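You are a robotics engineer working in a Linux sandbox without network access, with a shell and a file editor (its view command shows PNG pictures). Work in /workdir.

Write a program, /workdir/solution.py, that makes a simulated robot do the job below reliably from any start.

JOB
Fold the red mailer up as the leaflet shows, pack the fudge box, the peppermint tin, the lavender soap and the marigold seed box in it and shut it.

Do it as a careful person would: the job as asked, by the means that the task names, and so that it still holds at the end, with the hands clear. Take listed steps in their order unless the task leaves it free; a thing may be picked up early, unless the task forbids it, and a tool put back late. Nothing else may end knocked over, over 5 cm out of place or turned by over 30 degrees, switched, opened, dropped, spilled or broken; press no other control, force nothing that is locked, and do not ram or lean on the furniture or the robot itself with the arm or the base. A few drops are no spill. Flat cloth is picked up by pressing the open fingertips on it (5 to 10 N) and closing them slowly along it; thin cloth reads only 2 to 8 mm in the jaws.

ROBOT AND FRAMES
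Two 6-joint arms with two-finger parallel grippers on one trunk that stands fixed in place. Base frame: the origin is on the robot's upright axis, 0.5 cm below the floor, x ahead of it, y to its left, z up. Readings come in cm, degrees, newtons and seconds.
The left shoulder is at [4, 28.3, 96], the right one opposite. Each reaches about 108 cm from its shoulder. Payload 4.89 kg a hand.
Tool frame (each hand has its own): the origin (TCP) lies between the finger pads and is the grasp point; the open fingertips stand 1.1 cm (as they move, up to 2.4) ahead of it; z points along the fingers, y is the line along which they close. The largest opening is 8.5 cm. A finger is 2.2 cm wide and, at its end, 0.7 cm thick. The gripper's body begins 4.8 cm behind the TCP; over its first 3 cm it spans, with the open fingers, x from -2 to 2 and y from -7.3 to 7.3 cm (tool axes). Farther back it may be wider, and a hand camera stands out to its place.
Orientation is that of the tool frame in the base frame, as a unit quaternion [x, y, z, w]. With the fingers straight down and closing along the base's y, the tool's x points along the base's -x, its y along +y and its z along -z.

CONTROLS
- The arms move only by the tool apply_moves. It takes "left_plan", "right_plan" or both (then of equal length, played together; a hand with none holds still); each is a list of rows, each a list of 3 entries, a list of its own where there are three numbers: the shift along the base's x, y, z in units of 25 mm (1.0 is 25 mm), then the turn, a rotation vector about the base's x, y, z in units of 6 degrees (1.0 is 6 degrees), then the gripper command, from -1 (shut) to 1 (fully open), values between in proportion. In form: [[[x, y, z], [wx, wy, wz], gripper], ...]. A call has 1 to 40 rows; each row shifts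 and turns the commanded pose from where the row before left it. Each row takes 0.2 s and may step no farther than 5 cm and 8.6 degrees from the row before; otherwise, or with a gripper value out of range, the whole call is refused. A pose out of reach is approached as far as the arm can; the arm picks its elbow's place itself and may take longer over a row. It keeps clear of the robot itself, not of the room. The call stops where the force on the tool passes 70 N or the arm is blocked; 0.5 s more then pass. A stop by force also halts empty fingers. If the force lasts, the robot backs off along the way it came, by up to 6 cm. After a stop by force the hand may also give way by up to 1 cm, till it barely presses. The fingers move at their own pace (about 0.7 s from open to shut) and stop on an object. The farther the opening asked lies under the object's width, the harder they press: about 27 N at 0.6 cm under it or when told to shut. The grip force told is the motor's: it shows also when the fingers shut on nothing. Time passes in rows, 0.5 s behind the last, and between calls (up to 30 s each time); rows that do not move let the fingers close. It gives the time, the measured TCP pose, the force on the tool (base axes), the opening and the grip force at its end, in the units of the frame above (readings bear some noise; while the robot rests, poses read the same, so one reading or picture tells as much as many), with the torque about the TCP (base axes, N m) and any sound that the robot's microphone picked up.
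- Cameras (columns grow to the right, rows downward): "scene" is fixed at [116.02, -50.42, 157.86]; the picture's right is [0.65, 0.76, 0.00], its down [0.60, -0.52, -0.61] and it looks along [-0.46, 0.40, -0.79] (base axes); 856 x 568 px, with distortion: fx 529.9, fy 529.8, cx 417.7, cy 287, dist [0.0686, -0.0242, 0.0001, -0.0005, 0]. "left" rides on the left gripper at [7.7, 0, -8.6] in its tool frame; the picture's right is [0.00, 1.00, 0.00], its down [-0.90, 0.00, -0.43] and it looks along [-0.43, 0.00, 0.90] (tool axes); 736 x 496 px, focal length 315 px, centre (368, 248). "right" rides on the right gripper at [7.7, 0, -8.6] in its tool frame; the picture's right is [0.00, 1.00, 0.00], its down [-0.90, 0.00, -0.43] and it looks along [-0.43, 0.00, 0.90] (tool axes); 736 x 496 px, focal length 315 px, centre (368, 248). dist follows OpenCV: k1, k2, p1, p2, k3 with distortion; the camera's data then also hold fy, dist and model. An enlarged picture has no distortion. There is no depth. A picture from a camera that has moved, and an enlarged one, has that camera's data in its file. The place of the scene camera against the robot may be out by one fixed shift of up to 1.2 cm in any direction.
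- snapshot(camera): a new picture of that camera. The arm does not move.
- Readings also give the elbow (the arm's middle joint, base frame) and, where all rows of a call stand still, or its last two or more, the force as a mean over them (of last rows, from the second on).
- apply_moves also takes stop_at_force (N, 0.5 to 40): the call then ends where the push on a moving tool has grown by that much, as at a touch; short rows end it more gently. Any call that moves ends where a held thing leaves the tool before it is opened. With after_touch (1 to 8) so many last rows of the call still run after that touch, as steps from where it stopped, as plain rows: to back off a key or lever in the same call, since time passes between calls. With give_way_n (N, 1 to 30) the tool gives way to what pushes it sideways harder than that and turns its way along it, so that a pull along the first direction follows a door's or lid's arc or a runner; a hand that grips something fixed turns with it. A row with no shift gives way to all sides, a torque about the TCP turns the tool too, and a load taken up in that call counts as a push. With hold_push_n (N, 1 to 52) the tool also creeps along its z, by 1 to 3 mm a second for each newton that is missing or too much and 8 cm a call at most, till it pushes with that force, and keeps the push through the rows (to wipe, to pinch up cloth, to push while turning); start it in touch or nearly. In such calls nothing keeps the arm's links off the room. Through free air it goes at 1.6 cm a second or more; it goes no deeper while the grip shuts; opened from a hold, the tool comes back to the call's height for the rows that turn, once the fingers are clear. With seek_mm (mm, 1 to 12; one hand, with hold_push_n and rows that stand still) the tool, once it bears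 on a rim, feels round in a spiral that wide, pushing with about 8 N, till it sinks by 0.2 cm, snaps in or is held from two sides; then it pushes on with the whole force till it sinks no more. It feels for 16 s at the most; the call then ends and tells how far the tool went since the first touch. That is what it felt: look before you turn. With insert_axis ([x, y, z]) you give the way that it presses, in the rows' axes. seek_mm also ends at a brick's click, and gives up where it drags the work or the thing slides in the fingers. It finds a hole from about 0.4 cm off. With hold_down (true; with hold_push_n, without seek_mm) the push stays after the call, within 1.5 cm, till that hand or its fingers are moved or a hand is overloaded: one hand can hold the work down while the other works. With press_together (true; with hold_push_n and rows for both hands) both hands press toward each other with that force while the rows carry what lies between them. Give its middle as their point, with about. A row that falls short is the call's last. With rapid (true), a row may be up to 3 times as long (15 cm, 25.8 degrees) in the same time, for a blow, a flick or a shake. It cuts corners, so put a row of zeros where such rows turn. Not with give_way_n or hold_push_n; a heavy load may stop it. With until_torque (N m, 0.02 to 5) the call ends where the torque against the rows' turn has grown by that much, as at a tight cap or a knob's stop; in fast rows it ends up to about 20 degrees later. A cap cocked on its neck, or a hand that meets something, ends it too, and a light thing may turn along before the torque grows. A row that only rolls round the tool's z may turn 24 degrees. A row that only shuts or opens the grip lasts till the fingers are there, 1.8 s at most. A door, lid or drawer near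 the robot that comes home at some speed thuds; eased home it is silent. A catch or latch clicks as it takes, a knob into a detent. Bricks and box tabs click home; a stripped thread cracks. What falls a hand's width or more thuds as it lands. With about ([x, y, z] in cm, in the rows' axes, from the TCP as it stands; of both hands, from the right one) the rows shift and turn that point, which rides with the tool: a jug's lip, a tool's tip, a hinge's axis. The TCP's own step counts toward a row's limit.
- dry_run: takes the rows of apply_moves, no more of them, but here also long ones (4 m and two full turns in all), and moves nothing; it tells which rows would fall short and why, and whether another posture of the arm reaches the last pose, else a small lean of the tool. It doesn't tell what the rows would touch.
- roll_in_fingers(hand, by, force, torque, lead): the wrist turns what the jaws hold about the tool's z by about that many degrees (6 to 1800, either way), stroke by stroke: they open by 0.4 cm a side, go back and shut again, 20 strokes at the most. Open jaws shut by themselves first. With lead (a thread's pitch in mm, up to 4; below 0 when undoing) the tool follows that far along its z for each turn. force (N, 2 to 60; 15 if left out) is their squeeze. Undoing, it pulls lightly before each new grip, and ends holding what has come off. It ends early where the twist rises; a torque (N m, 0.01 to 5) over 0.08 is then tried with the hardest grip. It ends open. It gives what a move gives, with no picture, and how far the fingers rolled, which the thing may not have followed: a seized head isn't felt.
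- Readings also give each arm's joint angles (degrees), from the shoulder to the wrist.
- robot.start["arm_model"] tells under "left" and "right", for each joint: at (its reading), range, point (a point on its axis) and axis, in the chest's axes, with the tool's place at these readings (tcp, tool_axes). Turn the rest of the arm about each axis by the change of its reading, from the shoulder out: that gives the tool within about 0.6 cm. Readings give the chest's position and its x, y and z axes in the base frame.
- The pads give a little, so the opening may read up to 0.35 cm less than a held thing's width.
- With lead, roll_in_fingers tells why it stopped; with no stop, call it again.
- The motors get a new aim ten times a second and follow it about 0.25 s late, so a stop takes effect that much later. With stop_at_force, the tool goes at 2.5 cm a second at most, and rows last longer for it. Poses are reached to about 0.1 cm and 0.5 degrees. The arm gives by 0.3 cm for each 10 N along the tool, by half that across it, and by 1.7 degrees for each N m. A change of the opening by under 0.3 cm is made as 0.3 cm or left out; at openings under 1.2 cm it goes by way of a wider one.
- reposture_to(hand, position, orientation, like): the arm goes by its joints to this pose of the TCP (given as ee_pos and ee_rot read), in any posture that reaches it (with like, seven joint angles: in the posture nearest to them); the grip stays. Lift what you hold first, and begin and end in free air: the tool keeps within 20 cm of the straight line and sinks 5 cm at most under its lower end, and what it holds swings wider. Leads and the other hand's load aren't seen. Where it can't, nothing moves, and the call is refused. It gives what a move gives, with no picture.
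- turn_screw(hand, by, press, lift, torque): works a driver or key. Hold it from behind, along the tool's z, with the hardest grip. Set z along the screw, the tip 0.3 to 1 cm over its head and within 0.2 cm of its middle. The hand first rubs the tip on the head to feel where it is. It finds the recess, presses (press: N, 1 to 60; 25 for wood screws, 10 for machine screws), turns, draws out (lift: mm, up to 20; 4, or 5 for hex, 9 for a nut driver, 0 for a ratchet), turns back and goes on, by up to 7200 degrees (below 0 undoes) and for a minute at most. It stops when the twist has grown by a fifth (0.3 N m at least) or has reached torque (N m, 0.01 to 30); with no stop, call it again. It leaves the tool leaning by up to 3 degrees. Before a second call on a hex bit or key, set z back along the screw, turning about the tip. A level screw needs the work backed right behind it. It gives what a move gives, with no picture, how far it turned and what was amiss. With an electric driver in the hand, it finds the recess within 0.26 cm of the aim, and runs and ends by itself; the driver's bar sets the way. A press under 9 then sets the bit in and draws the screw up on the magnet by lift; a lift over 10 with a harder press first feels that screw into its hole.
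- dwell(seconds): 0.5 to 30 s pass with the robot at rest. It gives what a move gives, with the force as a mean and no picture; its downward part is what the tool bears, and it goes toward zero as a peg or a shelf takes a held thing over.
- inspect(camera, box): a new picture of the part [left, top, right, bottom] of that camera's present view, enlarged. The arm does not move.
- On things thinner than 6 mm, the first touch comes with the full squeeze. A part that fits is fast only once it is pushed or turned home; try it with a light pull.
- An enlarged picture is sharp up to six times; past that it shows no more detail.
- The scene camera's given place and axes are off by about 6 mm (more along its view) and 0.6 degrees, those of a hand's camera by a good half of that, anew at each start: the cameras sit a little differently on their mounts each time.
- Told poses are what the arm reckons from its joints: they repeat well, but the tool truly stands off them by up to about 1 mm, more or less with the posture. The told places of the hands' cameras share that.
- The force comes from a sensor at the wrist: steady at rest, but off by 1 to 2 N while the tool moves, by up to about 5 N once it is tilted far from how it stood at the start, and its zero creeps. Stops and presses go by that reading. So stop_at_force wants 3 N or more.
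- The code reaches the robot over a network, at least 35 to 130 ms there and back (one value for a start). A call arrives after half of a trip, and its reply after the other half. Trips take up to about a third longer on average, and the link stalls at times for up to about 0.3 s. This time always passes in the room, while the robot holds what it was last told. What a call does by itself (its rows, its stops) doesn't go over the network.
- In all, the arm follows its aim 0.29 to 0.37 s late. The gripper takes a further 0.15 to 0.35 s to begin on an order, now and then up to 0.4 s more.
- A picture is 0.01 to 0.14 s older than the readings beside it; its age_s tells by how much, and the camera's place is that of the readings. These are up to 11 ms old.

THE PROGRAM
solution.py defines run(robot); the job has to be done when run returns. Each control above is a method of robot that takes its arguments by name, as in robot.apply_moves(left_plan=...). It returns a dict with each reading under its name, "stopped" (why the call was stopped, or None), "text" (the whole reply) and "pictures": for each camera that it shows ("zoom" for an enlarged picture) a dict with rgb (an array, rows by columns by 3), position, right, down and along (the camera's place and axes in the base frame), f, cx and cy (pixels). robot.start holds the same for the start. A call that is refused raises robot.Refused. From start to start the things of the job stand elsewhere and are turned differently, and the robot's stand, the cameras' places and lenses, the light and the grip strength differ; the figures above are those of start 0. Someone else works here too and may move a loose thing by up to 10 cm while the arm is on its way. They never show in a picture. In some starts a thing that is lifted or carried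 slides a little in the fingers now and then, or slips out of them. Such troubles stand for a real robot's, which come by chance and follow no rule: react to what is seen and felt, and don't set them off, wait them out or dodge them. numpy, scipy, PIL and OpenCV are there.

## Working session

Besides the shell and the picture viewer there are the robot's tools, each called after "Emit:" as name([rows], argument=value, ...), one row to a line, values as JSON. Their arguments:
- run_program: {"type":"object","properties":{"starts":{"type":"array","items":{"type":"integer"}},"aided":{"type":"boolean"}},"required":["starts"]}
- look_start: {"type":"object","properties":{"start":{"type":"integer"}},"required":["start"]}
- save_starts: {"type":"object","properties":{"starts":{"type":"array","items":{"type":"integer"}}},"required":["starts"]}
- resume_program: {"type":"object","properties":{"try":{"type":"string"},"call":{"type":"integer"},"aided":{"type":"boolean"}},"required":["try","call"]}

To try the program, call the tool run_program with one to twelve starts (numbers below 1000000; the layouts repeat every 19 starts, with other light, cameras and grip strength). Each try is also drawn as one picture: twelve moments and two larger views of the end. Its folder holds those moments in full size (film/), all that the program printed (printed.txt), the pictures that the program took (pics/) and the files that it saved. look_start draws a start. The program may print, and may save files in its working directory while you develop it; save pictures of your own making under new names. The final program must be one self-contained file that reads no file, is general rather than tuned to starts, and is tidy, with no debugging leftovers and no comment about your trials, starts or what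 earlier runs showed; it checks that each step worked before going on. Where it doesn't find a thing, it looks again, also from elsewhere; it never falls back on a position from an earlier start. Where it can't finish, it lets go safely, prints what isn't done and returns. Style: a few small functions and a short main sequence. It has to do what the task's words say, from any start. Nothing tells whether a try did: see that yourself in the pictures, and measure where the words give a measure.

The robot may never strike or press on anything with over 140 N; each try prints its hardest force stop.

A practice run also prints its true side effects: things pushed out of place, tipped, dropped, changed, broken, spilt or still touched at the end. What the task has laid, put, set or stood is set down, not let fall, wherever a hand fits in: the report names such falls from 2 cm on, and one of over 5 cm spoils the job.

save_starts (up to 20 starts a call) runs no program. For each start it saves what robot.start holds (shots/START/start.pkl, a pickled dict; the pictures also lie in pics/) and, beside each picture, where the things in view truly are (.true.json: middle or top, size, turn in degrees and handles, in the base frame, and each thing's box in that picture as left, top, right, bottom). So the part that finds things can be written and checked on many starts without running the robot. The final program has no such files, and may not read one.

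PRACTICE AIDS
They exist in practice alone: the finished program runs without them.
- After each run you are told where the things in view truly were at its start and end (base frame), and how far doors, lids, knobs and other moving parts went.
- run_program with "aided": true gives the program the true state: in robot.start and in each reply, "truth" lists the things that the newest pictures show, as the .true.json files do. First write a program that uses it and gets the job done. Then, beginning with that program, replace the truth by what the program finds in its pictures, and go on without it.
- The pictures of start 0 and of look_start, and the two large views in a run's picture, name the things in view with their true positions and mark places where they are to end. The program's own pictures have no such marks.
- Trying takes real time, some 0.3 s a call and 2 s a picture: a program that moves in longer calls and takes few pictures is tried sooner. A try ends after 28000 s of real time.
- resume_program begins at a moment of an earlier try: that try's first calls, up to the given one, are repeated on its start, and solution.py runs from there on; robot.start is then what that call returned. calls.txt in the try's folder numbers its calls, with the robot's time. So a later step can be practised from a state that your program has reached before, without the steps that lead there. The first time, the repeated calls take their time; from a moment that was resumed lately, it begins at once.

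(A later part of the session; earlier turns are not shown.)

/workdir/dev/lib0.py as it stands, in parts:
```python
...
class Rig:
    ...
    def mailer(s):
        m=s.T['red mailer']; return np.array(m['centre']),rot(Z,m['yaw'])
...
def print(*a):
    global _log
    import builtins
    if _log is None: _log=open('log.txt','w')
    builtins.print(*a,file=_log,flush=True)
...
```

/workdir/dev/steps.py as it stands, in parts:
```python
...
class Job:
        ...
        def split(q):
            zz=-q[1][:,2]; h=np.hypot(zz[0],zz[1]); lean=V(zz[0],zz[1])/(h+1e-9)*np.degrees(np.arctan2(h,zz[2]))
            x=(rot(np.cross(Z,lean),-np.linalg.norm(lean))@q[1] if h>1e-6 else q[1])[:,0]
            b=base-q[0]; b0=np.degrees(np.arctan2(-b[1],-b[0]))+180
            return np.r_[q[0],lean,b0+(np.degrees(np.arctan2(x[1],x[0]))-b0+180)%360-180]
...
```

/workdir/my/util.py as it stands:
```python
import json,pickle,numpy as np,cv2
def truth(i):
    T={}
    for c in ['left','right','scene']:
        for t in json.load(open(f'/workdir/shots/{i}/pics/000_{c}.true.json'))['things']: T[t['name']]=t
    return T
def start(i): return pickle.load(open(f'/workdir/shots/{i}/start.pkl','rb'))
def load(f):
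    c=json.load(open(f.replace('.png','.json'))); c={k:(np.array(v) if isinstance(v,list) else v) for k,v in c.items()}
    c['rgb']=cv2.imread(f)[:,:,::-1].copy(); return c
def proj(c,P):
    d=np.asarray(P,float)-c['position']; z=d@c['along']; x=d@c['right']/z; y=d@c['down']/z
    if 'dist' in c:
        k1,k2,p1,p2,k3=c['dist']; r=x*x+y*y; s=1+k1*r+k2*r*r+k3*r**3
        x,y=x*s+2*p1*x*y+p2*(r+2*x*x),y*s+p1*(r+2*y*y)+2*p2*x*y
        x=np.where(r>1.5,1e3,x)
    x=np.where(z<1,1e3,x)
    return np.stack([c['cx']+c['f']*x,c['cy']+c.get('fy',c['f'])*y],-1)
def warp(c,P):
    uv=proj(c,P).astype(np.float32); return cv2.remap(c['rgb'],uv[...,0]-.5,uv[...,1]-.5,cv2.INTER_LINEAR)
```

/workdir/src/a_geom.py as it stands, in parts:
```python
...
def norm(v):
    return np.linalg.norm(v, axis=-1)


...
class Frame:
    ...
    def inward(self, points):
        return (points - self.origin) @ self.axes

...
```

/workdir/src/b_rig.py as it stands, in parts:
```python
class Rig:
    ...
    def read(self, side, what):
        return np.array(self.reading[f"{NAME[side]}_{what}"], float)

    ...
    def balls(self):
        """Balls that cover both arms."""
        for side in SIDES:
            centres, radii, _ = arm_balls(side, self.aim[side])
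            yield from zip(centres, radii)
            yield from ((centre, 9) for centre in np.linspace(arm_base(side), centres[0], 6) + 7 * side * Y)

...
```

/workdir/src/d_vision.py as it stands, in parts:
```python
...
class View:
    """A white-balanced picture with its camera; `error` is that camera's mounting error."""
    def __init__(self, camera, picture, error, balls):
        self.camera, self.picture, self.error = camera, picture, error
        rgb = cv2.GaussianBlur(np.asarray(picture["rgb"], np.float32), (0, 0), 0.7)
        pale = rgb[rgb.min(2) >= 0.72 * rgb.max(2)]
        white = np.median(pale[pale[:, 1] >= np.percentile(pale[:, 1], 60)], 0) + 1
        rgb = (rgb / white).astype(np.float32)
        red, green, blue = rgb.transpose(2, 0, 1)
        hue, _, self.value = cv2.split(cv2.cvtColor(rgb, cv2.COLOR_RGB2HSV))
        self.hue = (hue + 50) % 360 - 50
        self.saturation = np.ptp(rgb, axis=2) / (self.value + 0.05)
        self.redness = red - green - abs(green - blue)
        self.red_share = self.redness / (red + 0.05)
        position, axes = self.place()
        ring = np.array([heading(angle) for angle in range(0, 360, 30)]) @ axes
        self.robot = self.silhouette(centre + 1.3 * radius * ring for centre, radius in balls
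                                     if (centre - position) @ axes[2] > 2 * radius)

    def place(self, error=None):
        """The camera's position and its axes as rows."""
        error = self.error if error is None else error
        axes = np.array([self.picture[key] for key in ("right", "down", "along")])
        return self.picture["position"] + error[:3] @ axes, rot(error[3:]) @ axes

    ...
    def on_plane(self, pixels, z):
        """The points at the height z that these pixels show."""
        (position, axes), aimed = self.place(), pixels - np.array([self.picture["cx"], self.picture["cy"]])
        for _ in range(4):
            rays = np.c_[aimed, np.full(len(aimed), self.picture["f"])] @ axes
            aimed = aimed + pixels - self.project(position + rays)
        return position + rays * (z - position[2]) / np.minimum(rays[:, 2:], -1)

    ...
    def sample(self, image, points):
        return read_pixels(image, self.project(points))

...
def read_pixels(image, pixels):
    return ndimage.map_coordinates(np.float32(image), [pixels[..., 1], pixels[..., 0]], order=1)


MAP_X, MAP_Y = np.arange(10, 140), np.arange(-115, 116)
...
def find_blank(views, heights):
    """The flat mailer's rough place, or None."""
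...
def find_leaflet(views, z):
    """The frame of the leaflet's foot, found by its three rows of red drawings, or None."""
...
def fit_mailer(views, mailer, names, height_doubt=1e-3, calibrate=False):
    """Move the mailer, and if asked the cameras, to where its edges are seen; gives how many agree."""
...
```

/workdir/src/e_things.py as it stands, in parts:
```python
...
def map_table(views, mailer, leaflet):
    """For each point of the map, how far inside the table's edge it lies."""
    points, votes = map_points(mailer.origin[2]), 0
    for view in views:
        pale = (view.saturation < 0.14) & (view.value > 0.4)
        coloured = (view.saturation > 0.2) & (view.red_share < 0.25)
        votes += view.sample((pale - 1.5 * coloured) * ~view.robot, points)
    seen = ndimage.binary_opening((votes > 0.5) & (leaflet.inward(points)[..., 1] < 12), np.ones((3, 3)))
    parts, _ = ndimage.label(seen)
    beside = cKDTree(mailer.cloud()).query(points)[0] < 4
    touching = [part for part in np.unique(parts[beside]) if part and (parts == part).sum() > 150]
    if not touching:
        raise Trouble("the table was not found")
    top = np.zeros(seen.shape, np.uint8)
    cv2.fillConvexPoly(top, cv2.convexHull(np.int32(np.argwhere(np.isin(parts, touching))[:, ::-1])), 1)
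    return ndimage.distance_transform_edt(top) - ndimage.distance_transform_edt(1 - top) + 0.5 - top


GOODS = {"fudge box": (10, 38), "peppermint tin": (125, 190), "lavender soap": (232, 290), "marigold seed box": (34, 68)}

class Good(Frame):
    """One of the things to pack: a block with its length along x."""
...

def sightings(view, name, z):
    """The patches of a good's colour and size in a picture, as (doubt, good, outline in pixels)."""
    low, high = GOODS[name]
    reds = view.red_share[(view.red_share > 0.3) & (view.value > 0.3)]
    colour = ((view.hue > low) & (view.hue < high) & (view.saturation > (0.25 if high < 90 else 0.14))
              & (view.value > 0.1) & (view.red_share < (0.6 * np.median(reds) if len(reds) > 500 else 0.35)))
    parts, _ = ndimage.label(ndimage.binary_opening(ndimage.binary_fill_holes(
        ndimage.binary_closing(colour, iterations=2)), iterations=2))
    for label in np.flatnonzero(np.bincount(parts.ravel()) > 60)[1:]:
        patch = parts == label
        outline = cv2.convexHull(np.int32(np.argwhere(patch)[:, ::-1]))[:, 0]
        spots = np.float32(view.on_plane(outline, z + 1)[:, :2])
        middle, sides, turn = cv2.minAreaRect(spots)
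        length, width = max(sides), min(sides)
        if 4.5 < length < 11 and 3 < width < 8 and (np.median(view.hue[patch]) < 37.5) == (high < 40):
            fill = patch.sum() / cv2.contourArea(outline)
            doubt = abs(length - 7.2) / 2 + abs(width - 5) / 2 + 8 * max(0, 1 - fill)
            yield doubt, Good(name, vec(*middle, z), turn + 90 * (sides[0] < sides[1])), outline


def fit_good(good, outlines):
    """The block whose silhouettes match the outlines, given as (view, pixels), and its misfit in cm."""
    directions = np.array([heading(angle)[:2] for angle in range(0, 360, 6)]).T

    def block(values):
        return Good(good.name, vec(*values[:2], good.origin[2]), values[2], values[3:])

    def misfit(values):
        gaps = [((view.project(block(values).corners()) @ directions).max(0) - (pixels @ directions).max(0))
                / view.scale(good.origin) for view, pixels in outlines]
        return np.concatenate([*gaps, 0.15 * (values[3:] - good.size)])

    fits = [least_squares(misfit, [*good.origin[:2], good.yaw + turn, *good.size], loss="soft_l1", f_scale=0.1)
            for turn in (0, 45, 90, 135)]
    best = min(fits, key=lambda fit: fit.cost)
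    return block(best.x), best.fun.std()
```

View /workdir/my/a.png

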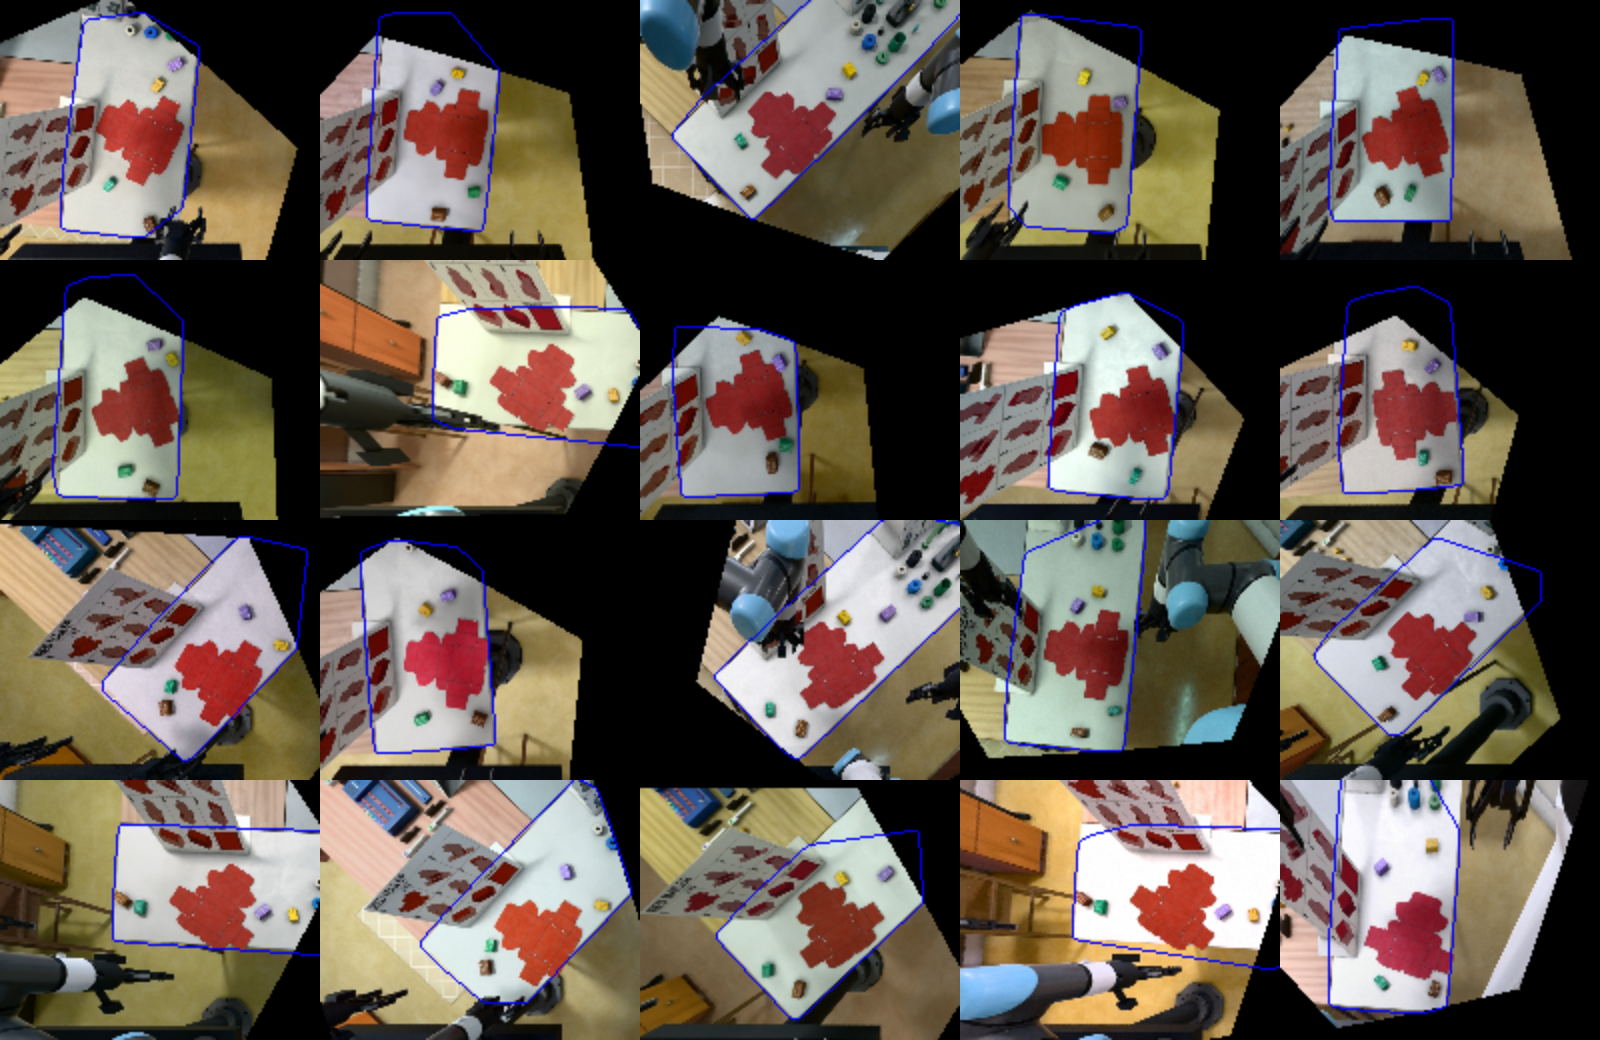

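```bash
cd /workdir; python3 - <<'EOF'
s=open('/workdir/src/e_things.py').read()
s=s.replace('''        votes += view.sample((pale - 1.5 * coloured) * ~view.robot, points)
    seen = ndimage.binary_opening((votes > 0.5) & (leaflet.inward(points)[..., 1] < 12), np.ones((3, 3)))
''','''        votes += view.sample((pale - 2.0 * coloured) * ~view.robot, points) * (1 if view.camera == "scene" else 0.3)
    near = (leaflet.inward(points)[..., 1] < 12) & (norm(points - mailer.origin) < 62)
    seen = ndimage.binary_opening((votes > 0.5) & near, np.ones((3, 3)))
''')
a=s.index('def sightings'); b=s.index('def fit_good')
s=s[:a]+'''def plain_areas(view, colour, z):
    """The pixels of a colour that belong to large even surfaces, such as the floor."""
    shades = np.log(view.rgb + 0.1)
    slope = norm(np.dstack([ndimage.gaussian_gradient_magnitude(shades[..., k], 1.0) for k in range(3)]))
    parts, _ = ndimage.label(ndimage.binary_opening(colour & (slope < max(0.02, 2.5 * np.median(slope)))))
    largest_good = 60 * (view.picture["f"] / (view.place()[0][2] - z)) ** 2
    return ndimage.binary_dilation((np.bincount(parts.ravel()) > largest_good)[parts] & (parts > 0), iterations=2)


def sightings(view, name, z):
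    """The patches of a good's colour and size in a picture, as (doubt, good, outline in pixels)."""
    low, high, hue, brightness = GOODS[name]
    reds = view.red_share[(view.red_share > 0.3) & (view.value > 0.3)]
    colour = ((view.hue > low) & (view.hue < high) & (view.saturation > (0.22 if high < 90 else 0.14))
              & (view.value > 0.1) & (view.red_share < (0.65 * np.median(reds) if len(reds) > 500 else 0.35)))
    colour &= ~plain_areas(view, colour, z)
    parts, _ = ndimage.label(ndimage.binary_opening(ndimage.binary_closing(colour, iterations=3), iterations=3))
    for label in np.flatnonzero(np.bincount(parts.ravel()) > 60)[1:]:
        patch = parts == label
        outline = cv2.convexHull(np.int32(np.argwhere(patch)[:, ::-1]))[:, 0]
        middle, sides, turn = cv2.minAreaRect(np.float32(view.on_plane(outline, z + 1)[:, :2]))
        length, width = max(sides), min(sides)
        if 4.5 < length < 12 and 3 < width < 9:
            around = ndimage.binary_dilation(patch, iterations=10) & ~ndimage.binary_dilation(patch, iterations=4)
            shade = np.median(view.value[patch]) / np.percentile(view.value[around], 85)
            fill = ndimage.binary_fill_holes(patch).sum() / cv2.contourArea(outline)
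            doubt = norm([(length - 7.2) / 2, (width - 5) / 2, 8 * max(0, 1 - fill),
                          (np.median(view.hue[patch]) - hue) / 10, (shade - brightness) / 0.25])
            STAT[:]=np.median(view.hue[patch]),shade,np.median(view.saturation[patch]),fill
            yield doubt, Good(name, vec(*middle, z), turn + 90 * (sides[0] < sides[1])), outline


'''+s[b:]
s=s.replace('''GOODS = {"fudge box": (10, 38), "peppermint tin": (125, 190), "lavender soap": (232, 290), "marigold seed box": (34, 68)}''','''# Range of hues, usual hue and brightness against the table.
GOODS = {"fudge box": (8, 44, 25, 0.55), "peppermint tin": (125, 190, 158, 0.7),
         "lavender soap": (232, 290, 259, 0.85), "marigold seed box": (28, 68, 46, 0.95)}''')
open('/workdir/src/e_things.py','w').write(s)
s=open('/workdir/src/d_vision.py').read()
s=s.replace("        rgb = (rgb / white).astype(np.float32)\n","        self.rgb = rgb = (rgb / white).astype(np.float32)\n")
open('/workdir/src/d_vision.py','w').write(s)
EOF
cat > my/tv.py <<'EOF'
import sys,time,types,pickle,os; sys.path.insert(0,'/workdir/my')
import util
for f in 'a_geom b_rig c_model d_vision e_things'.split(): exec(open(f'/workdir/src/{f}.py').read())
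np.set_printoptions(precision=2,suppress=True)
STAT=[]; S={}; E=[]; D={}
for i in map(int,sys.argv[1:]):
    T=util.truth(i); s=util.start(i); rig=Rig(types.SimpleNamespace(start=s))
    views=[View(c,p,np.zeros(6),rig.balls()) for c,p in s['pictures'].items()]
    m=find_blank(views,range(70,80,4)); n=fit_mailer(views,m,PANELS,5,True)
    l=find_leaflet(views,m.origin[2]); tb=map_table(views,m,l)
    D[i]=dict(mailer=(m.origin,m.yaw),leaflet=(l.origin,l.yaw),table=tb,goods={n:(T[n]['centre'],T[n]['yaw'],T[n]['size']) for n in GOODS})
    out=[]
    for name in GOODS:
        ok=9; bad=[]; O=[]
        for v in views:
            for d,g,o in sightings(v,name,m.origin[2]):
                e=norm((g.origin-T[name]['centre'])[:2])
                if e<2.5:
                    ok=min(ok,d); S.setdefault(name,[]).append(list(STAT))
                    if d<1.3: O.append((v,o)); G=g
                elif read_pixels(tb,(g.origin[[1,0]]-[MAP_Y[0],MAP_X[0]])[None])[0]>-3 and l.inward(g.origin)[1]<8 and d<2.5: bad.append((v.camera[0],round(d,1),g.origin[:2].round()))
        if ok>1.3 or bad: out.append(f'{name[0]}: {ok:.1f} {bad}')
        if len(O)>1:
            g,r=fit_good(G,O); E.append([*(g.origin-T[name]['centre'])[:2],(g.yaw-T[name]['yaw']+90)%180-90,*(g.size-T[name]['size']),r])
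    if out: print(i,' | '.join(out))
for n,v in S.items(): v=np.array(v); print(n,len(v),v.min(0),np.median(v,0),v.max(0))
E=np.array(E); print(len(E),np.median(E,0),E.std(0))
pickle.dump(D,open('/workdir/my/rooms.pkl','wb'))
EOF
python3 my/tv.py $(seq 0 21) 28 32 33 36 37 38 47 51 55 2>&1 | sed 's/array//g; s/  */ /g; s/np.float64//g'
```

```text
0 f: 0.8 [('s', (2.5), ([-23., 38.])), ('s', (2.3), ([-35., -26.]))] | m: 0.7 [('s', (1.9), ([-63., 10.]))]
1 p: 1.4 []
2 f: 0.7 [('s', (2.5), ([89., 22.]))] | p: 0.7 [('s', (1.9), ([163., -55.])), ('s', (1.9), ([156., -46.]))] | m: 0.8 [('s', (2.0), ([43., 11.])), ('l', (2.0), ([44., 11.]))]
3 f: 1.3 [] | m: 1.2 [('s', (1.6), ([-29., -36.])), ('s', (1.8), ([34., -8.]))]
4 f: 1.2 [('s', (2.1), ([96., -8.])), ('r', (2.1), ([96., -8.]))] | m: 0.7 [('s', (2.0), ([-40., 40.]))]
5 f: 1.3 [('s', (1.8), ([ 39., -22.]))] | p: 1.3 [] | m: 0.7 [('s', (2.0), ([ 39., -22.]))]
6 f: 0.5 [('s', (2.3), ([ 9., -60.]))] | m: 0.5 [('s', (1.9), ([-34., -28.])), ('s', (2.2), ([-12., -50.]))]
7 f: 1.5 [('r', (2.5), ([97., 4.]))] | p: 1.4 []
8 f: 1.5 []
9 f: 9.0 [('s', (2.1), ([ 71., -82.]))]
10 f: 0.9 [('r', (2.3), ([101., 13.]))] | p: 1.1 [('l', (1.4), ([49., -5.]))]
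11 f: 0.7 [('s', (0.4), ([-19., -3.])), ('r', (2.5), ([119., 12.]))]
12 f: 0.8 [('s', (2.0), ([ 21., -25.]))] | p: 1.3 [] | l: 0.5 [('s', (2.2), ([ -1., -36.]))] | m: 0.4 [('s', (1.4), ([ 21., -25.])), ('l', (2.1), ([45., -5.]))]
14 f: 0.3 [('s', (1.9), ([-50., 32.])), ('s', (2.1), ([36., -6.]))] | p: 0.4 [('s', (2.3), ([ -3., -42.]))] | m: 0.6 [('s', (2.3), ([-75., -2.])), ('s', (1.3), ([-52., -12.])), ('r', (1.1), ([ 34., -47.]))]
15 f: 1.0 [('s', (2.3), ([95., 12.])), ('r', (2.3), ([96., 13.]))]
18 f: 0.5 [('s', (2.2), ([ 37., -119.])), ('s', (2.0), ([ 32., -123.]))] | m: 0.7 [('s', (1.6), ([ 32., -123.])), ('s', (2.4), ([ 35., -15.]))]
20 p: 1.7 [('s', (1.3), ([167., 20.])), ('s', (1.3), ([166., -17.])), ('s', (1.7), ([156., 22.]))]
21 l: 0.4 [('l', (2.1), ([ 89., -31.]))]
28 m: 0.8 [('s', (2.1), ([79., 3.]))]
32 f: 9.0 [('s', (2.1), ([-34., -30.])), ('s', (1.8), ([-36., -39.])), ('l', (2.1), ([60., 30.]))]
33 f: 0.5 [('s', (1.3), ([-18., -9.]))]
36 f: 1.2 [('s', (1.8), ([-52., -45.])), ('s', (2.0), ([ 62., -23.])), ('r', (2.4), ([103., -11.]))] | m: 0.7 [('s', (2.1), ([ 62., -23.]))]
37 f: 0.4 [('s', (0.6), ([-20., 17.])), ('s', (1.3), ([-52., -12.]))] | m: 0.4 [('s', (2.4), ([-64., -23.])), ('s', (2.3), ([38., 7.]))]
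38 f: 2.9 [('s', (1.7), ([-54., 3.]))] | p: 0.7 [('s', (0.9), ([121., -20.]))]
47 f: 1.1 [('s', (2.1), ([ 72., -82.]))]
51 f: 1.6 [('s', (2.5), ([21., 22.]))] | m: 0.7 [('s', (2.1), ([-26., 21.])), ('s', (1.6), ([21., 22.])), ('s', (2.2), ([ 32., -17.]))]
55 f: 0.4 [('s', (2.5), ([106., -10.])), ('r', (2.3), ([106., -10.]))] | p: 0.6 [('s', (2.5), ([167., -15.]))]
fudge box 41 [15.54 0.42 0.28 0.86] [25.74 0.56 0.53 1.02] [35.02 0.74 0.72 1.07]
peppermint tin 54 [142.14 0.51 0.26 1. ] [157.79 0.71 0.49 1.03] [174.03 0.97 0.65 1.09]
lavender soap 70 [252.64 0.43 0.29 0.89] [259.7 0.9 0.35 1.02] [272.62 1.26 0.45 1.05]
marigold seed box 62 [36.08 0.57 0.49 0.9 ] [44.87 0.99 0.72 1.02] [53.27 1.18 0.91 1.08]
68 [-0.32 -0.01 0.26 -0.42 -0.37 -0.12 0.14] [0.33 0.26 1.57 0.17 0.2 0.24 0.2 ]
```

```bash
cd /workdir && ls -la . src dev my && cat src/a_geom.py src/b_rig.py
```

```text
.:
total 52
drwxr-xr-x  9 agent agent  4096 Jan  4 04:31 .
drwxr-xr-x 22 root  root   4096 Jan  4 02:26 ..
drwxr-xr-x  2 agent agent  4096 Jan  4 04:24 dev
drwxr-xr-x  2 agent agent  4096 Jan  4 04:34 my
drwxr-xr-x  2 agent agent  4096 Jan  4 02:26 pics
drwxr-xr-x 33 agent agent  4096 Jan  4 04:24 runs
drwxr-xr-x 33 agent agent  4096 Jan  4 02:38 shots
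-rw-r--r--  1 agent agent 15973 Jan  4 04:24 solution.py
drwxr-xr-x  2 agent agent  4096 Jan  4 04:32 src
drwxr-xr-x  3 agent agent  4096 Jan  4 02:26 start0

dev:
total 64
drwxr-xr-x 2 agent agent  4096 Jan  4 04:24 .
drwxr-xr-x 9 agent agent  4096 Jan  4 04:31 ..
-rw-r--r-- 1 agent agent  1234 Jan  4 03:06 e1.py
-rw-r--r-- 1 agent agent   679 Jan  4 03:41 e2.py
-rw-r--r-- 1 agent agent   196 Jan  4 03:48 e3.py
-rw-r--r-- 1 agent agent  1123 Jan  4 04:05 e4.py
-rw-r--r-- 1 agent agent   531 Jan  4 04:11 e5.py
-rw-r--r-- 1 agent agent   305 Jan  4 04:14 e6.py
-rw-r--r-- 1 agent agent   226 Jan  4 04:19 e7.py
-rw-r--r-- 1 agent agent   186 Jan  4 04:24 e8.py
-rw-r--r-- 1 agent agent  1507 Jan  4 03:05 kin.py
-rw-r--r-- 1 agent agent  3902 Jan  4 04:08 lib0.py
-rw-r--r-- 1 agent agent 11693 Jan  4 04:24 steps.py
-rw-r--r-- 1 agent agent   192 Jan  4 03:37 wrap.py

my:
total 11028
drwxr-xr-x 2 agent agent    4096 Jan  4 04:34 .
drwxr-xr-x 9 agent agent    4096 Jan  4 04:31 ..
-rw-r--r-- 1 agent agent 1974166 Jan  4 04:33 a.png
-rw-r--r-- 1 agent agent    2297 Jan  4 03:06 fake.py
-rw-r--r-- 1 agent agent     720 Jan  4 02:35 geo.py
-rw-r--r-- 1 agent agent    3118 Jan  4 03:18 model.py
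-rw-r--r-- 1 agent agent     412 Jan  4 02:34 mont.py
-rw-r--r-- 1 agent agent     945 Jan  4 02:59 rect.py
-rw-r--r-- 1 agent agent 7463071 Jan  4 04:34 rooms.pkl
-rw-r--r-- 1 agent agent  549580 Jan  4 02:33 scenes0.jpg
-rw-r--r-- 1 agent agent  583603 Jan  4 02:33 scenes12.jpg
-rw-r--r-- 1 agent agent  147946 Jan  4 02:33 scenes18.jpg
-rw-r--r-- 1 agent agent  508394 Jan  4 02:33 scenes6.jpg
-rw-r--r-- 1 agent agent     246 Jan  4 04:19 show.sh
-rw-r--r-- 1 agent agent     604 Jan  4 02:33 tab.py
-rw-r--r-- 1 agent agent     956 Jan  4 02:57 top.py
-rw-r--r-- 1 agent agent    1706 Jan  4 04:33 tv.py
-rw-r--r-- 1 agent agent     990 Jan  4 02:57 util.py

src:
total 44
drwxr-xr-x 2 agent agent 4096 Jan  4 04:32 .
drwxr-xr-x 9 agent agent 4096 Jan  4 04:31 ..
-rw-r--r-- 1 agent agent 6680 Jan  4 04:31 a_geom.py
-rw-r--r-- 1 agent agent 2994 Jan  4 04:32 b_rig.py
-rw-r--r-- 1 agent agent 3533 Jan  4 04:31 c_model.py
-rw-r--r-- 1 agent agent 9306 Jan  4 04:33 d_vision.py
-rw-r--r-- 1 agent agent 5811 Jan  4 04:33 e_things.py
"""Fold the red mailer, pack the four goods in it and shut it.

Lengths are in cm and angles in degrees.  The mailer's frame has its origin on
the table under the middle of its floor, x to its right and y towards its lid.
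A side is +1 for right and -1 for left, of the robot as well as of the mailer.
"""
import re
from itertools import product
from typing import NamedTuple

import cv2
import numpy as np
from scipy import ndimage
from scipy.optimize import least_squares
from scipy.spatial import cKDTree
from scipy.spatial.transform import Rotation

X, Y, Z = np.eye(3)
SIDES = (1, -1)
NAME = {1: "right", -1: "left"}
OPEN = 8.5


class Trouble(Exception):
    """A step did not work."""


# ---------------------------------------------------------------- geometry

def vec(x, y, z=0.0):
    return np.array([x, y, z], float)


def norm(v):
    return np.linalg.norm(v, axis=-1)


def cos(angle):
    return np.cos(np.radians(angle))


def sin(angle):
    return np.sin(np.radians(angle))


def heading(angle):
    return vec(cos(angle), sin(angle))


def bearing(v):
    return np.degrees(np.arctan2(v[1], v[0]))


def wrap(angle):
    return (angle + 180) % 360 - 180


def rot(axis, angle=1.0):
    return cv2.Rodrigues(np.radians(angle * axis))[0]


def grid(*axes):
    return np.stack(np.meshgrid(*axes, indexing="ij"), -1).reshape(-1, len(axes)).astype(float)


def shortfall(margin):
    """Cost of the margins that are below zero."""
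    return np.minimum(margin, 0) ** 2


class Pose(NamedTuple):
    """Place, orientation and opening of a gripper."""
    p: np.ndarray
    R: np.ndarray
    w: float

    def shifted(self, by):
        return self._replace(p=self.p + by)

    def raised(self, by):
        return self.shifted(by * Z)

    def backed(self, by):
        return self.shifted(-by * self.R[:, 2])

    def opened(self, w):
        return self._replace(w=w)

    def swung(self, pivot, axis, angle):
        turn = rot(axis, angle)
        return Pose(pivot + turn @ (self.p - pivot), turn @ self.R, self.w)


def stacked(poses):
    """Many poses as one Pose of arrays."""
    return Pose(*(np.array(field, float) for field in zip(*poses)))


class Frame:
    """A frame that lies on the table."""

    def __init__(self, origin, yaw):
        self.origin, self.yaw = np.array(origin, float), yaw

    @property
    def axes(self):
        return rot(Z, self.yaw)

    def outward(self, points):
        return points @ self.axes.T + self.origin

    def inward(self, points):
        return (points - self.origin) @ self.axes

    def world(self, pose):
        return Pose(self.outward(pose.p), self.axes @ pose.R, pose.w)

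    def local(self, pose):
        return Pose(self.inward(pose.p), self.axes.T @ pose.R, pose.w)


def tool(camera, lean=vec(0, 0)):
    """Fingers down with the camera on the given side, then the wrist leaned over by `lean`."""
    return rot(np.cross(Z, lean)) @ np.column_stack([camera, np.cross(-Z, camera), -Z])


def tip_ahead(w):
    """How far the fingertips stand ahead of the TCP at an opening."""
    return np.sqrt(5.75 ** 2 - (w / 2 - 0.57) ** 2) - 3.3


def tip(point, R, w=0.0, edge=vec(0, 0), finger=vec(0, 0), back=0.0):
    """The pose that puts the fingertips at a point.

    `finger` picks the finger and `edge` the edge of its pad that lie in these
    directions; `back` moves the spot from the pad towards the finger's back.
    """
    spot = vec(1.1 * np.sign(edge @ R[:, 0]), (w / 2 + back) * np.sign(finger @ R[:, 1]), tip_ahead(w))
    return Pose(point - R @ spot, R, w)


def subdivide(start, path, step, turn):
    """The path from `start` on, in steps no longer than `step` and `turn`."""
    steps = []
    for end in path:
        shift, twist = end.p - start.p, Rotation.from_matrix(end.R @ start.R.T).as_rotvec(degrees=True)
        count = max(1, int(np.ceil(max(norm(shift) / step, norm(twist) / turn))))
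        steps += [Pose(start.p + shift * k / count, rot(twist, k / count) @ start.R, end.w)
                  for k in range(1, count + 1)]
        start = end
    return steps


# ---------------------------------------------------------------- the arms

def arm_base(side):
    return vec(6, -42 * side, 96)


def solve_arm(side, pose):
    """Elbow, forearm's end and both wrist points, and the room left to the arm's limits in cm."""
    def dot(a, b):
        return (a * b).sum(-1)

    mirror = vec(1, side, 1)
    x, z = pose.R[..., 0] * mirror, pose.R[..., 2] * mirror
    wrist = (pose.p - arm_base(side)) * mirror - 24.2 * z
    pan = np.arctan2(wrist[..., 1], wrist[..., 0]) - np.arcsin(np.minimum(1, 13.4 / norm(wrist[..., :2])))
    out = np.stack([np.cos(pan), np.sin(pan), 0 * pan], -1)
    across = np.cross(Z, out)
    link = np.cross(z, across)
    link /= norm(link)[..., None] + 1e-9
    knuckle = wrist - 10 * link
    span = np.hypot(dot(knuckle, out), knuckle[..., 2])
    bend = np.arccos(np.clip((span ** 2 - 42.5 ** 2 - 39.2 ** 2) / (2 * 42.5 * 39.2), -1, 1))
    lift = (np.arctan2(dot(knuckle, out), knuckle[..., 2])
            - np.arctan2(39.2 * np.sin(bend), 42.5 + 39.2 * np.cos(bend)))
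    pitch = np.degrees(lift + bend + np.arctan2(link[..., 2], dot(link, out)))
    swing = np.degrees(np.arcsin(np.clip(dot(z, across), -1, 1)))
    roll = np.degrees(np.arctan2(dot(np.cross(x, link), z), -dot(link, x)))
    elbow = 42.5 * (np.sin(lift)[..., None] * out + np.cos(lift)[..., None] * Z)
    spare = np.min([81.7 - span, span - 20, (268 - pitch) / 3, (pitch + 60) / 3,
                    (80 - abs(swing)) / 3, (172 - abs(roll)) / 3], 0)
    points = (elbow, knuckle - 12.7 * across, knuckle, wrist)
    return [p * mirror + arm_base(side) for p in points], spare


def arm_balls(side, pose):
    """Centres and radii of balls that cover arm and hand, and the room left to the arm's limits."""
    (elbow, end, knuckle, wrist), spare = solve_arm(side, pose)
    balls = [(elbow + (end - elbow) * part, 5) for part in np.linspace(0, 1, 6)]
    balls += [((end + knuckle) / 2, 4.5), (knuckle, 6), (wrist, 6)]
    w, ahead = pose.w, tip_ahead(pose.w)
    hand = [(0, 0, -17, 4.2), (0, 0, -13, 4.2), (0, 0, -9.5, 4), (8.3, 0, -9.8, 2.2), (5, 0, -10, 1.7),
            (-4.5, 0, -9, 1.9)]
    for k in SIDES:
        hand += [(0, k * (w / 2 + 0.35), ahead - 0.9, 0.9), (0, k * (w / 2 + 1), ahead - 3.2, 1.4),
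                 (0, k * (w / 3 + 2.4), -3.5, 1.9), (0, k * (w / 8 + 4.3), -6.2, 2.1)]
    for *place, radius in hand:
        balls.append((pose.p + sum(pose.R[..., k] * np.asarray(place[k])[..., None] for k in range(3)), radius))
    return np.stack([centre for centre, _ in balls], -2), np.array([radius for _, radius in balls]), spare


class Rig:
    """Moves both arms and keeps the poses they were last told."""

    def __init__(self, robot):
        self.robot, self.reading, self.clicks = robot, robot.start, 0
        self.aim = {side: self.measured(side) for side in SIDES}

    def read(self, side, what):
        return np.array(self.reading[f"{NAME[side]}_{what}"], float)

    def measured(self, side):
        return Pose(self.read(side, "ee_pos"), Rotation.from_quat(self.read(side, "ee_rot")).as_matrix(),
                    min(OPEN, float(self.read(side, "gripper_width"))))

    def balls(self):
        """Balls that cover both arms."""
        for side in SIDES:
            centres, radii, _ = arm_balls(side, self.aim[side])
            yield from zip(centres, radii)
            yield from ((centre, 9) for centre in np.linspace(arm_base(side), centres[0], 6) + 7 * side * Y)

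    def take(self, reply):
        self.reading = reply
        self.clicks += sum(line.count("click") for line in reply["text"].splitlines() if line.startswith("heard"))

    def wait(self, seconds):
        self.take(self.robot.dwell(seconds=seconds))

    def row(self, side, pose):
        last, self.aim[side] = self.aim[side], pose
        twist = Rotation.from_matrix(pose.R @ last.R.T).as_rotvec(degrees=True)
        return [((pose.p - last.p) / 2.5).tolist(), (twist / 6).tolist(), float(np.clip(2 * pose.w / OPEN - 1, -1, 1))]

    def move(self, paths, step=3.5, turn=8, **options):
        """Move the hands along their paths together; tells whether a touch ended the move."""
        todo = {side: subdivide(self.aim[side], paths.get(side, [self.aim[side]]), step, turn) for side in SIDES}
        moving = list(paths)
        while count := max(map(len, todo.values())):
            todo = {side: poses + poses[-1:] * (count - len(poses)) for side, poses in todo.items()}
            plans = {f"{NAME[side]}_plan": [self.row(side, pose) for pose in todo[side][:40]] for side in moving}
            self.take(self.robot.apply_moves(**plans, **options))
            stop = self.reading["stopped"]
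            if not stop and all(norm(self.measured(side).p - self.aim[side].p) < 2.5 for side in moving):
                todo = {side: poses[40:] for side, poses in todo.items()}
                continue
            self.aim = {side: self.measured(side).opened(self.aim[side].w) for side in SIDES}
            if stop and "left the tool" in stop:
                # A card that slides out between the pads ends a call too; both hands then go on as planned.
                done, moving = min(int(re.search(r"row (\d+)", stop)[1]), count - 1), SIDES
                todo = {side: subdivide(self.aim[side], [poses[done]], min(step, 0.7), turn) + poses[done + 1:]
                        for side, poses in todo.items()}
            elif stop and "stop_at_force" in options:
                return True
            else:
                raise Trouble(f"an arm was held up: {stop or 'out of reach'}")
        return False
```

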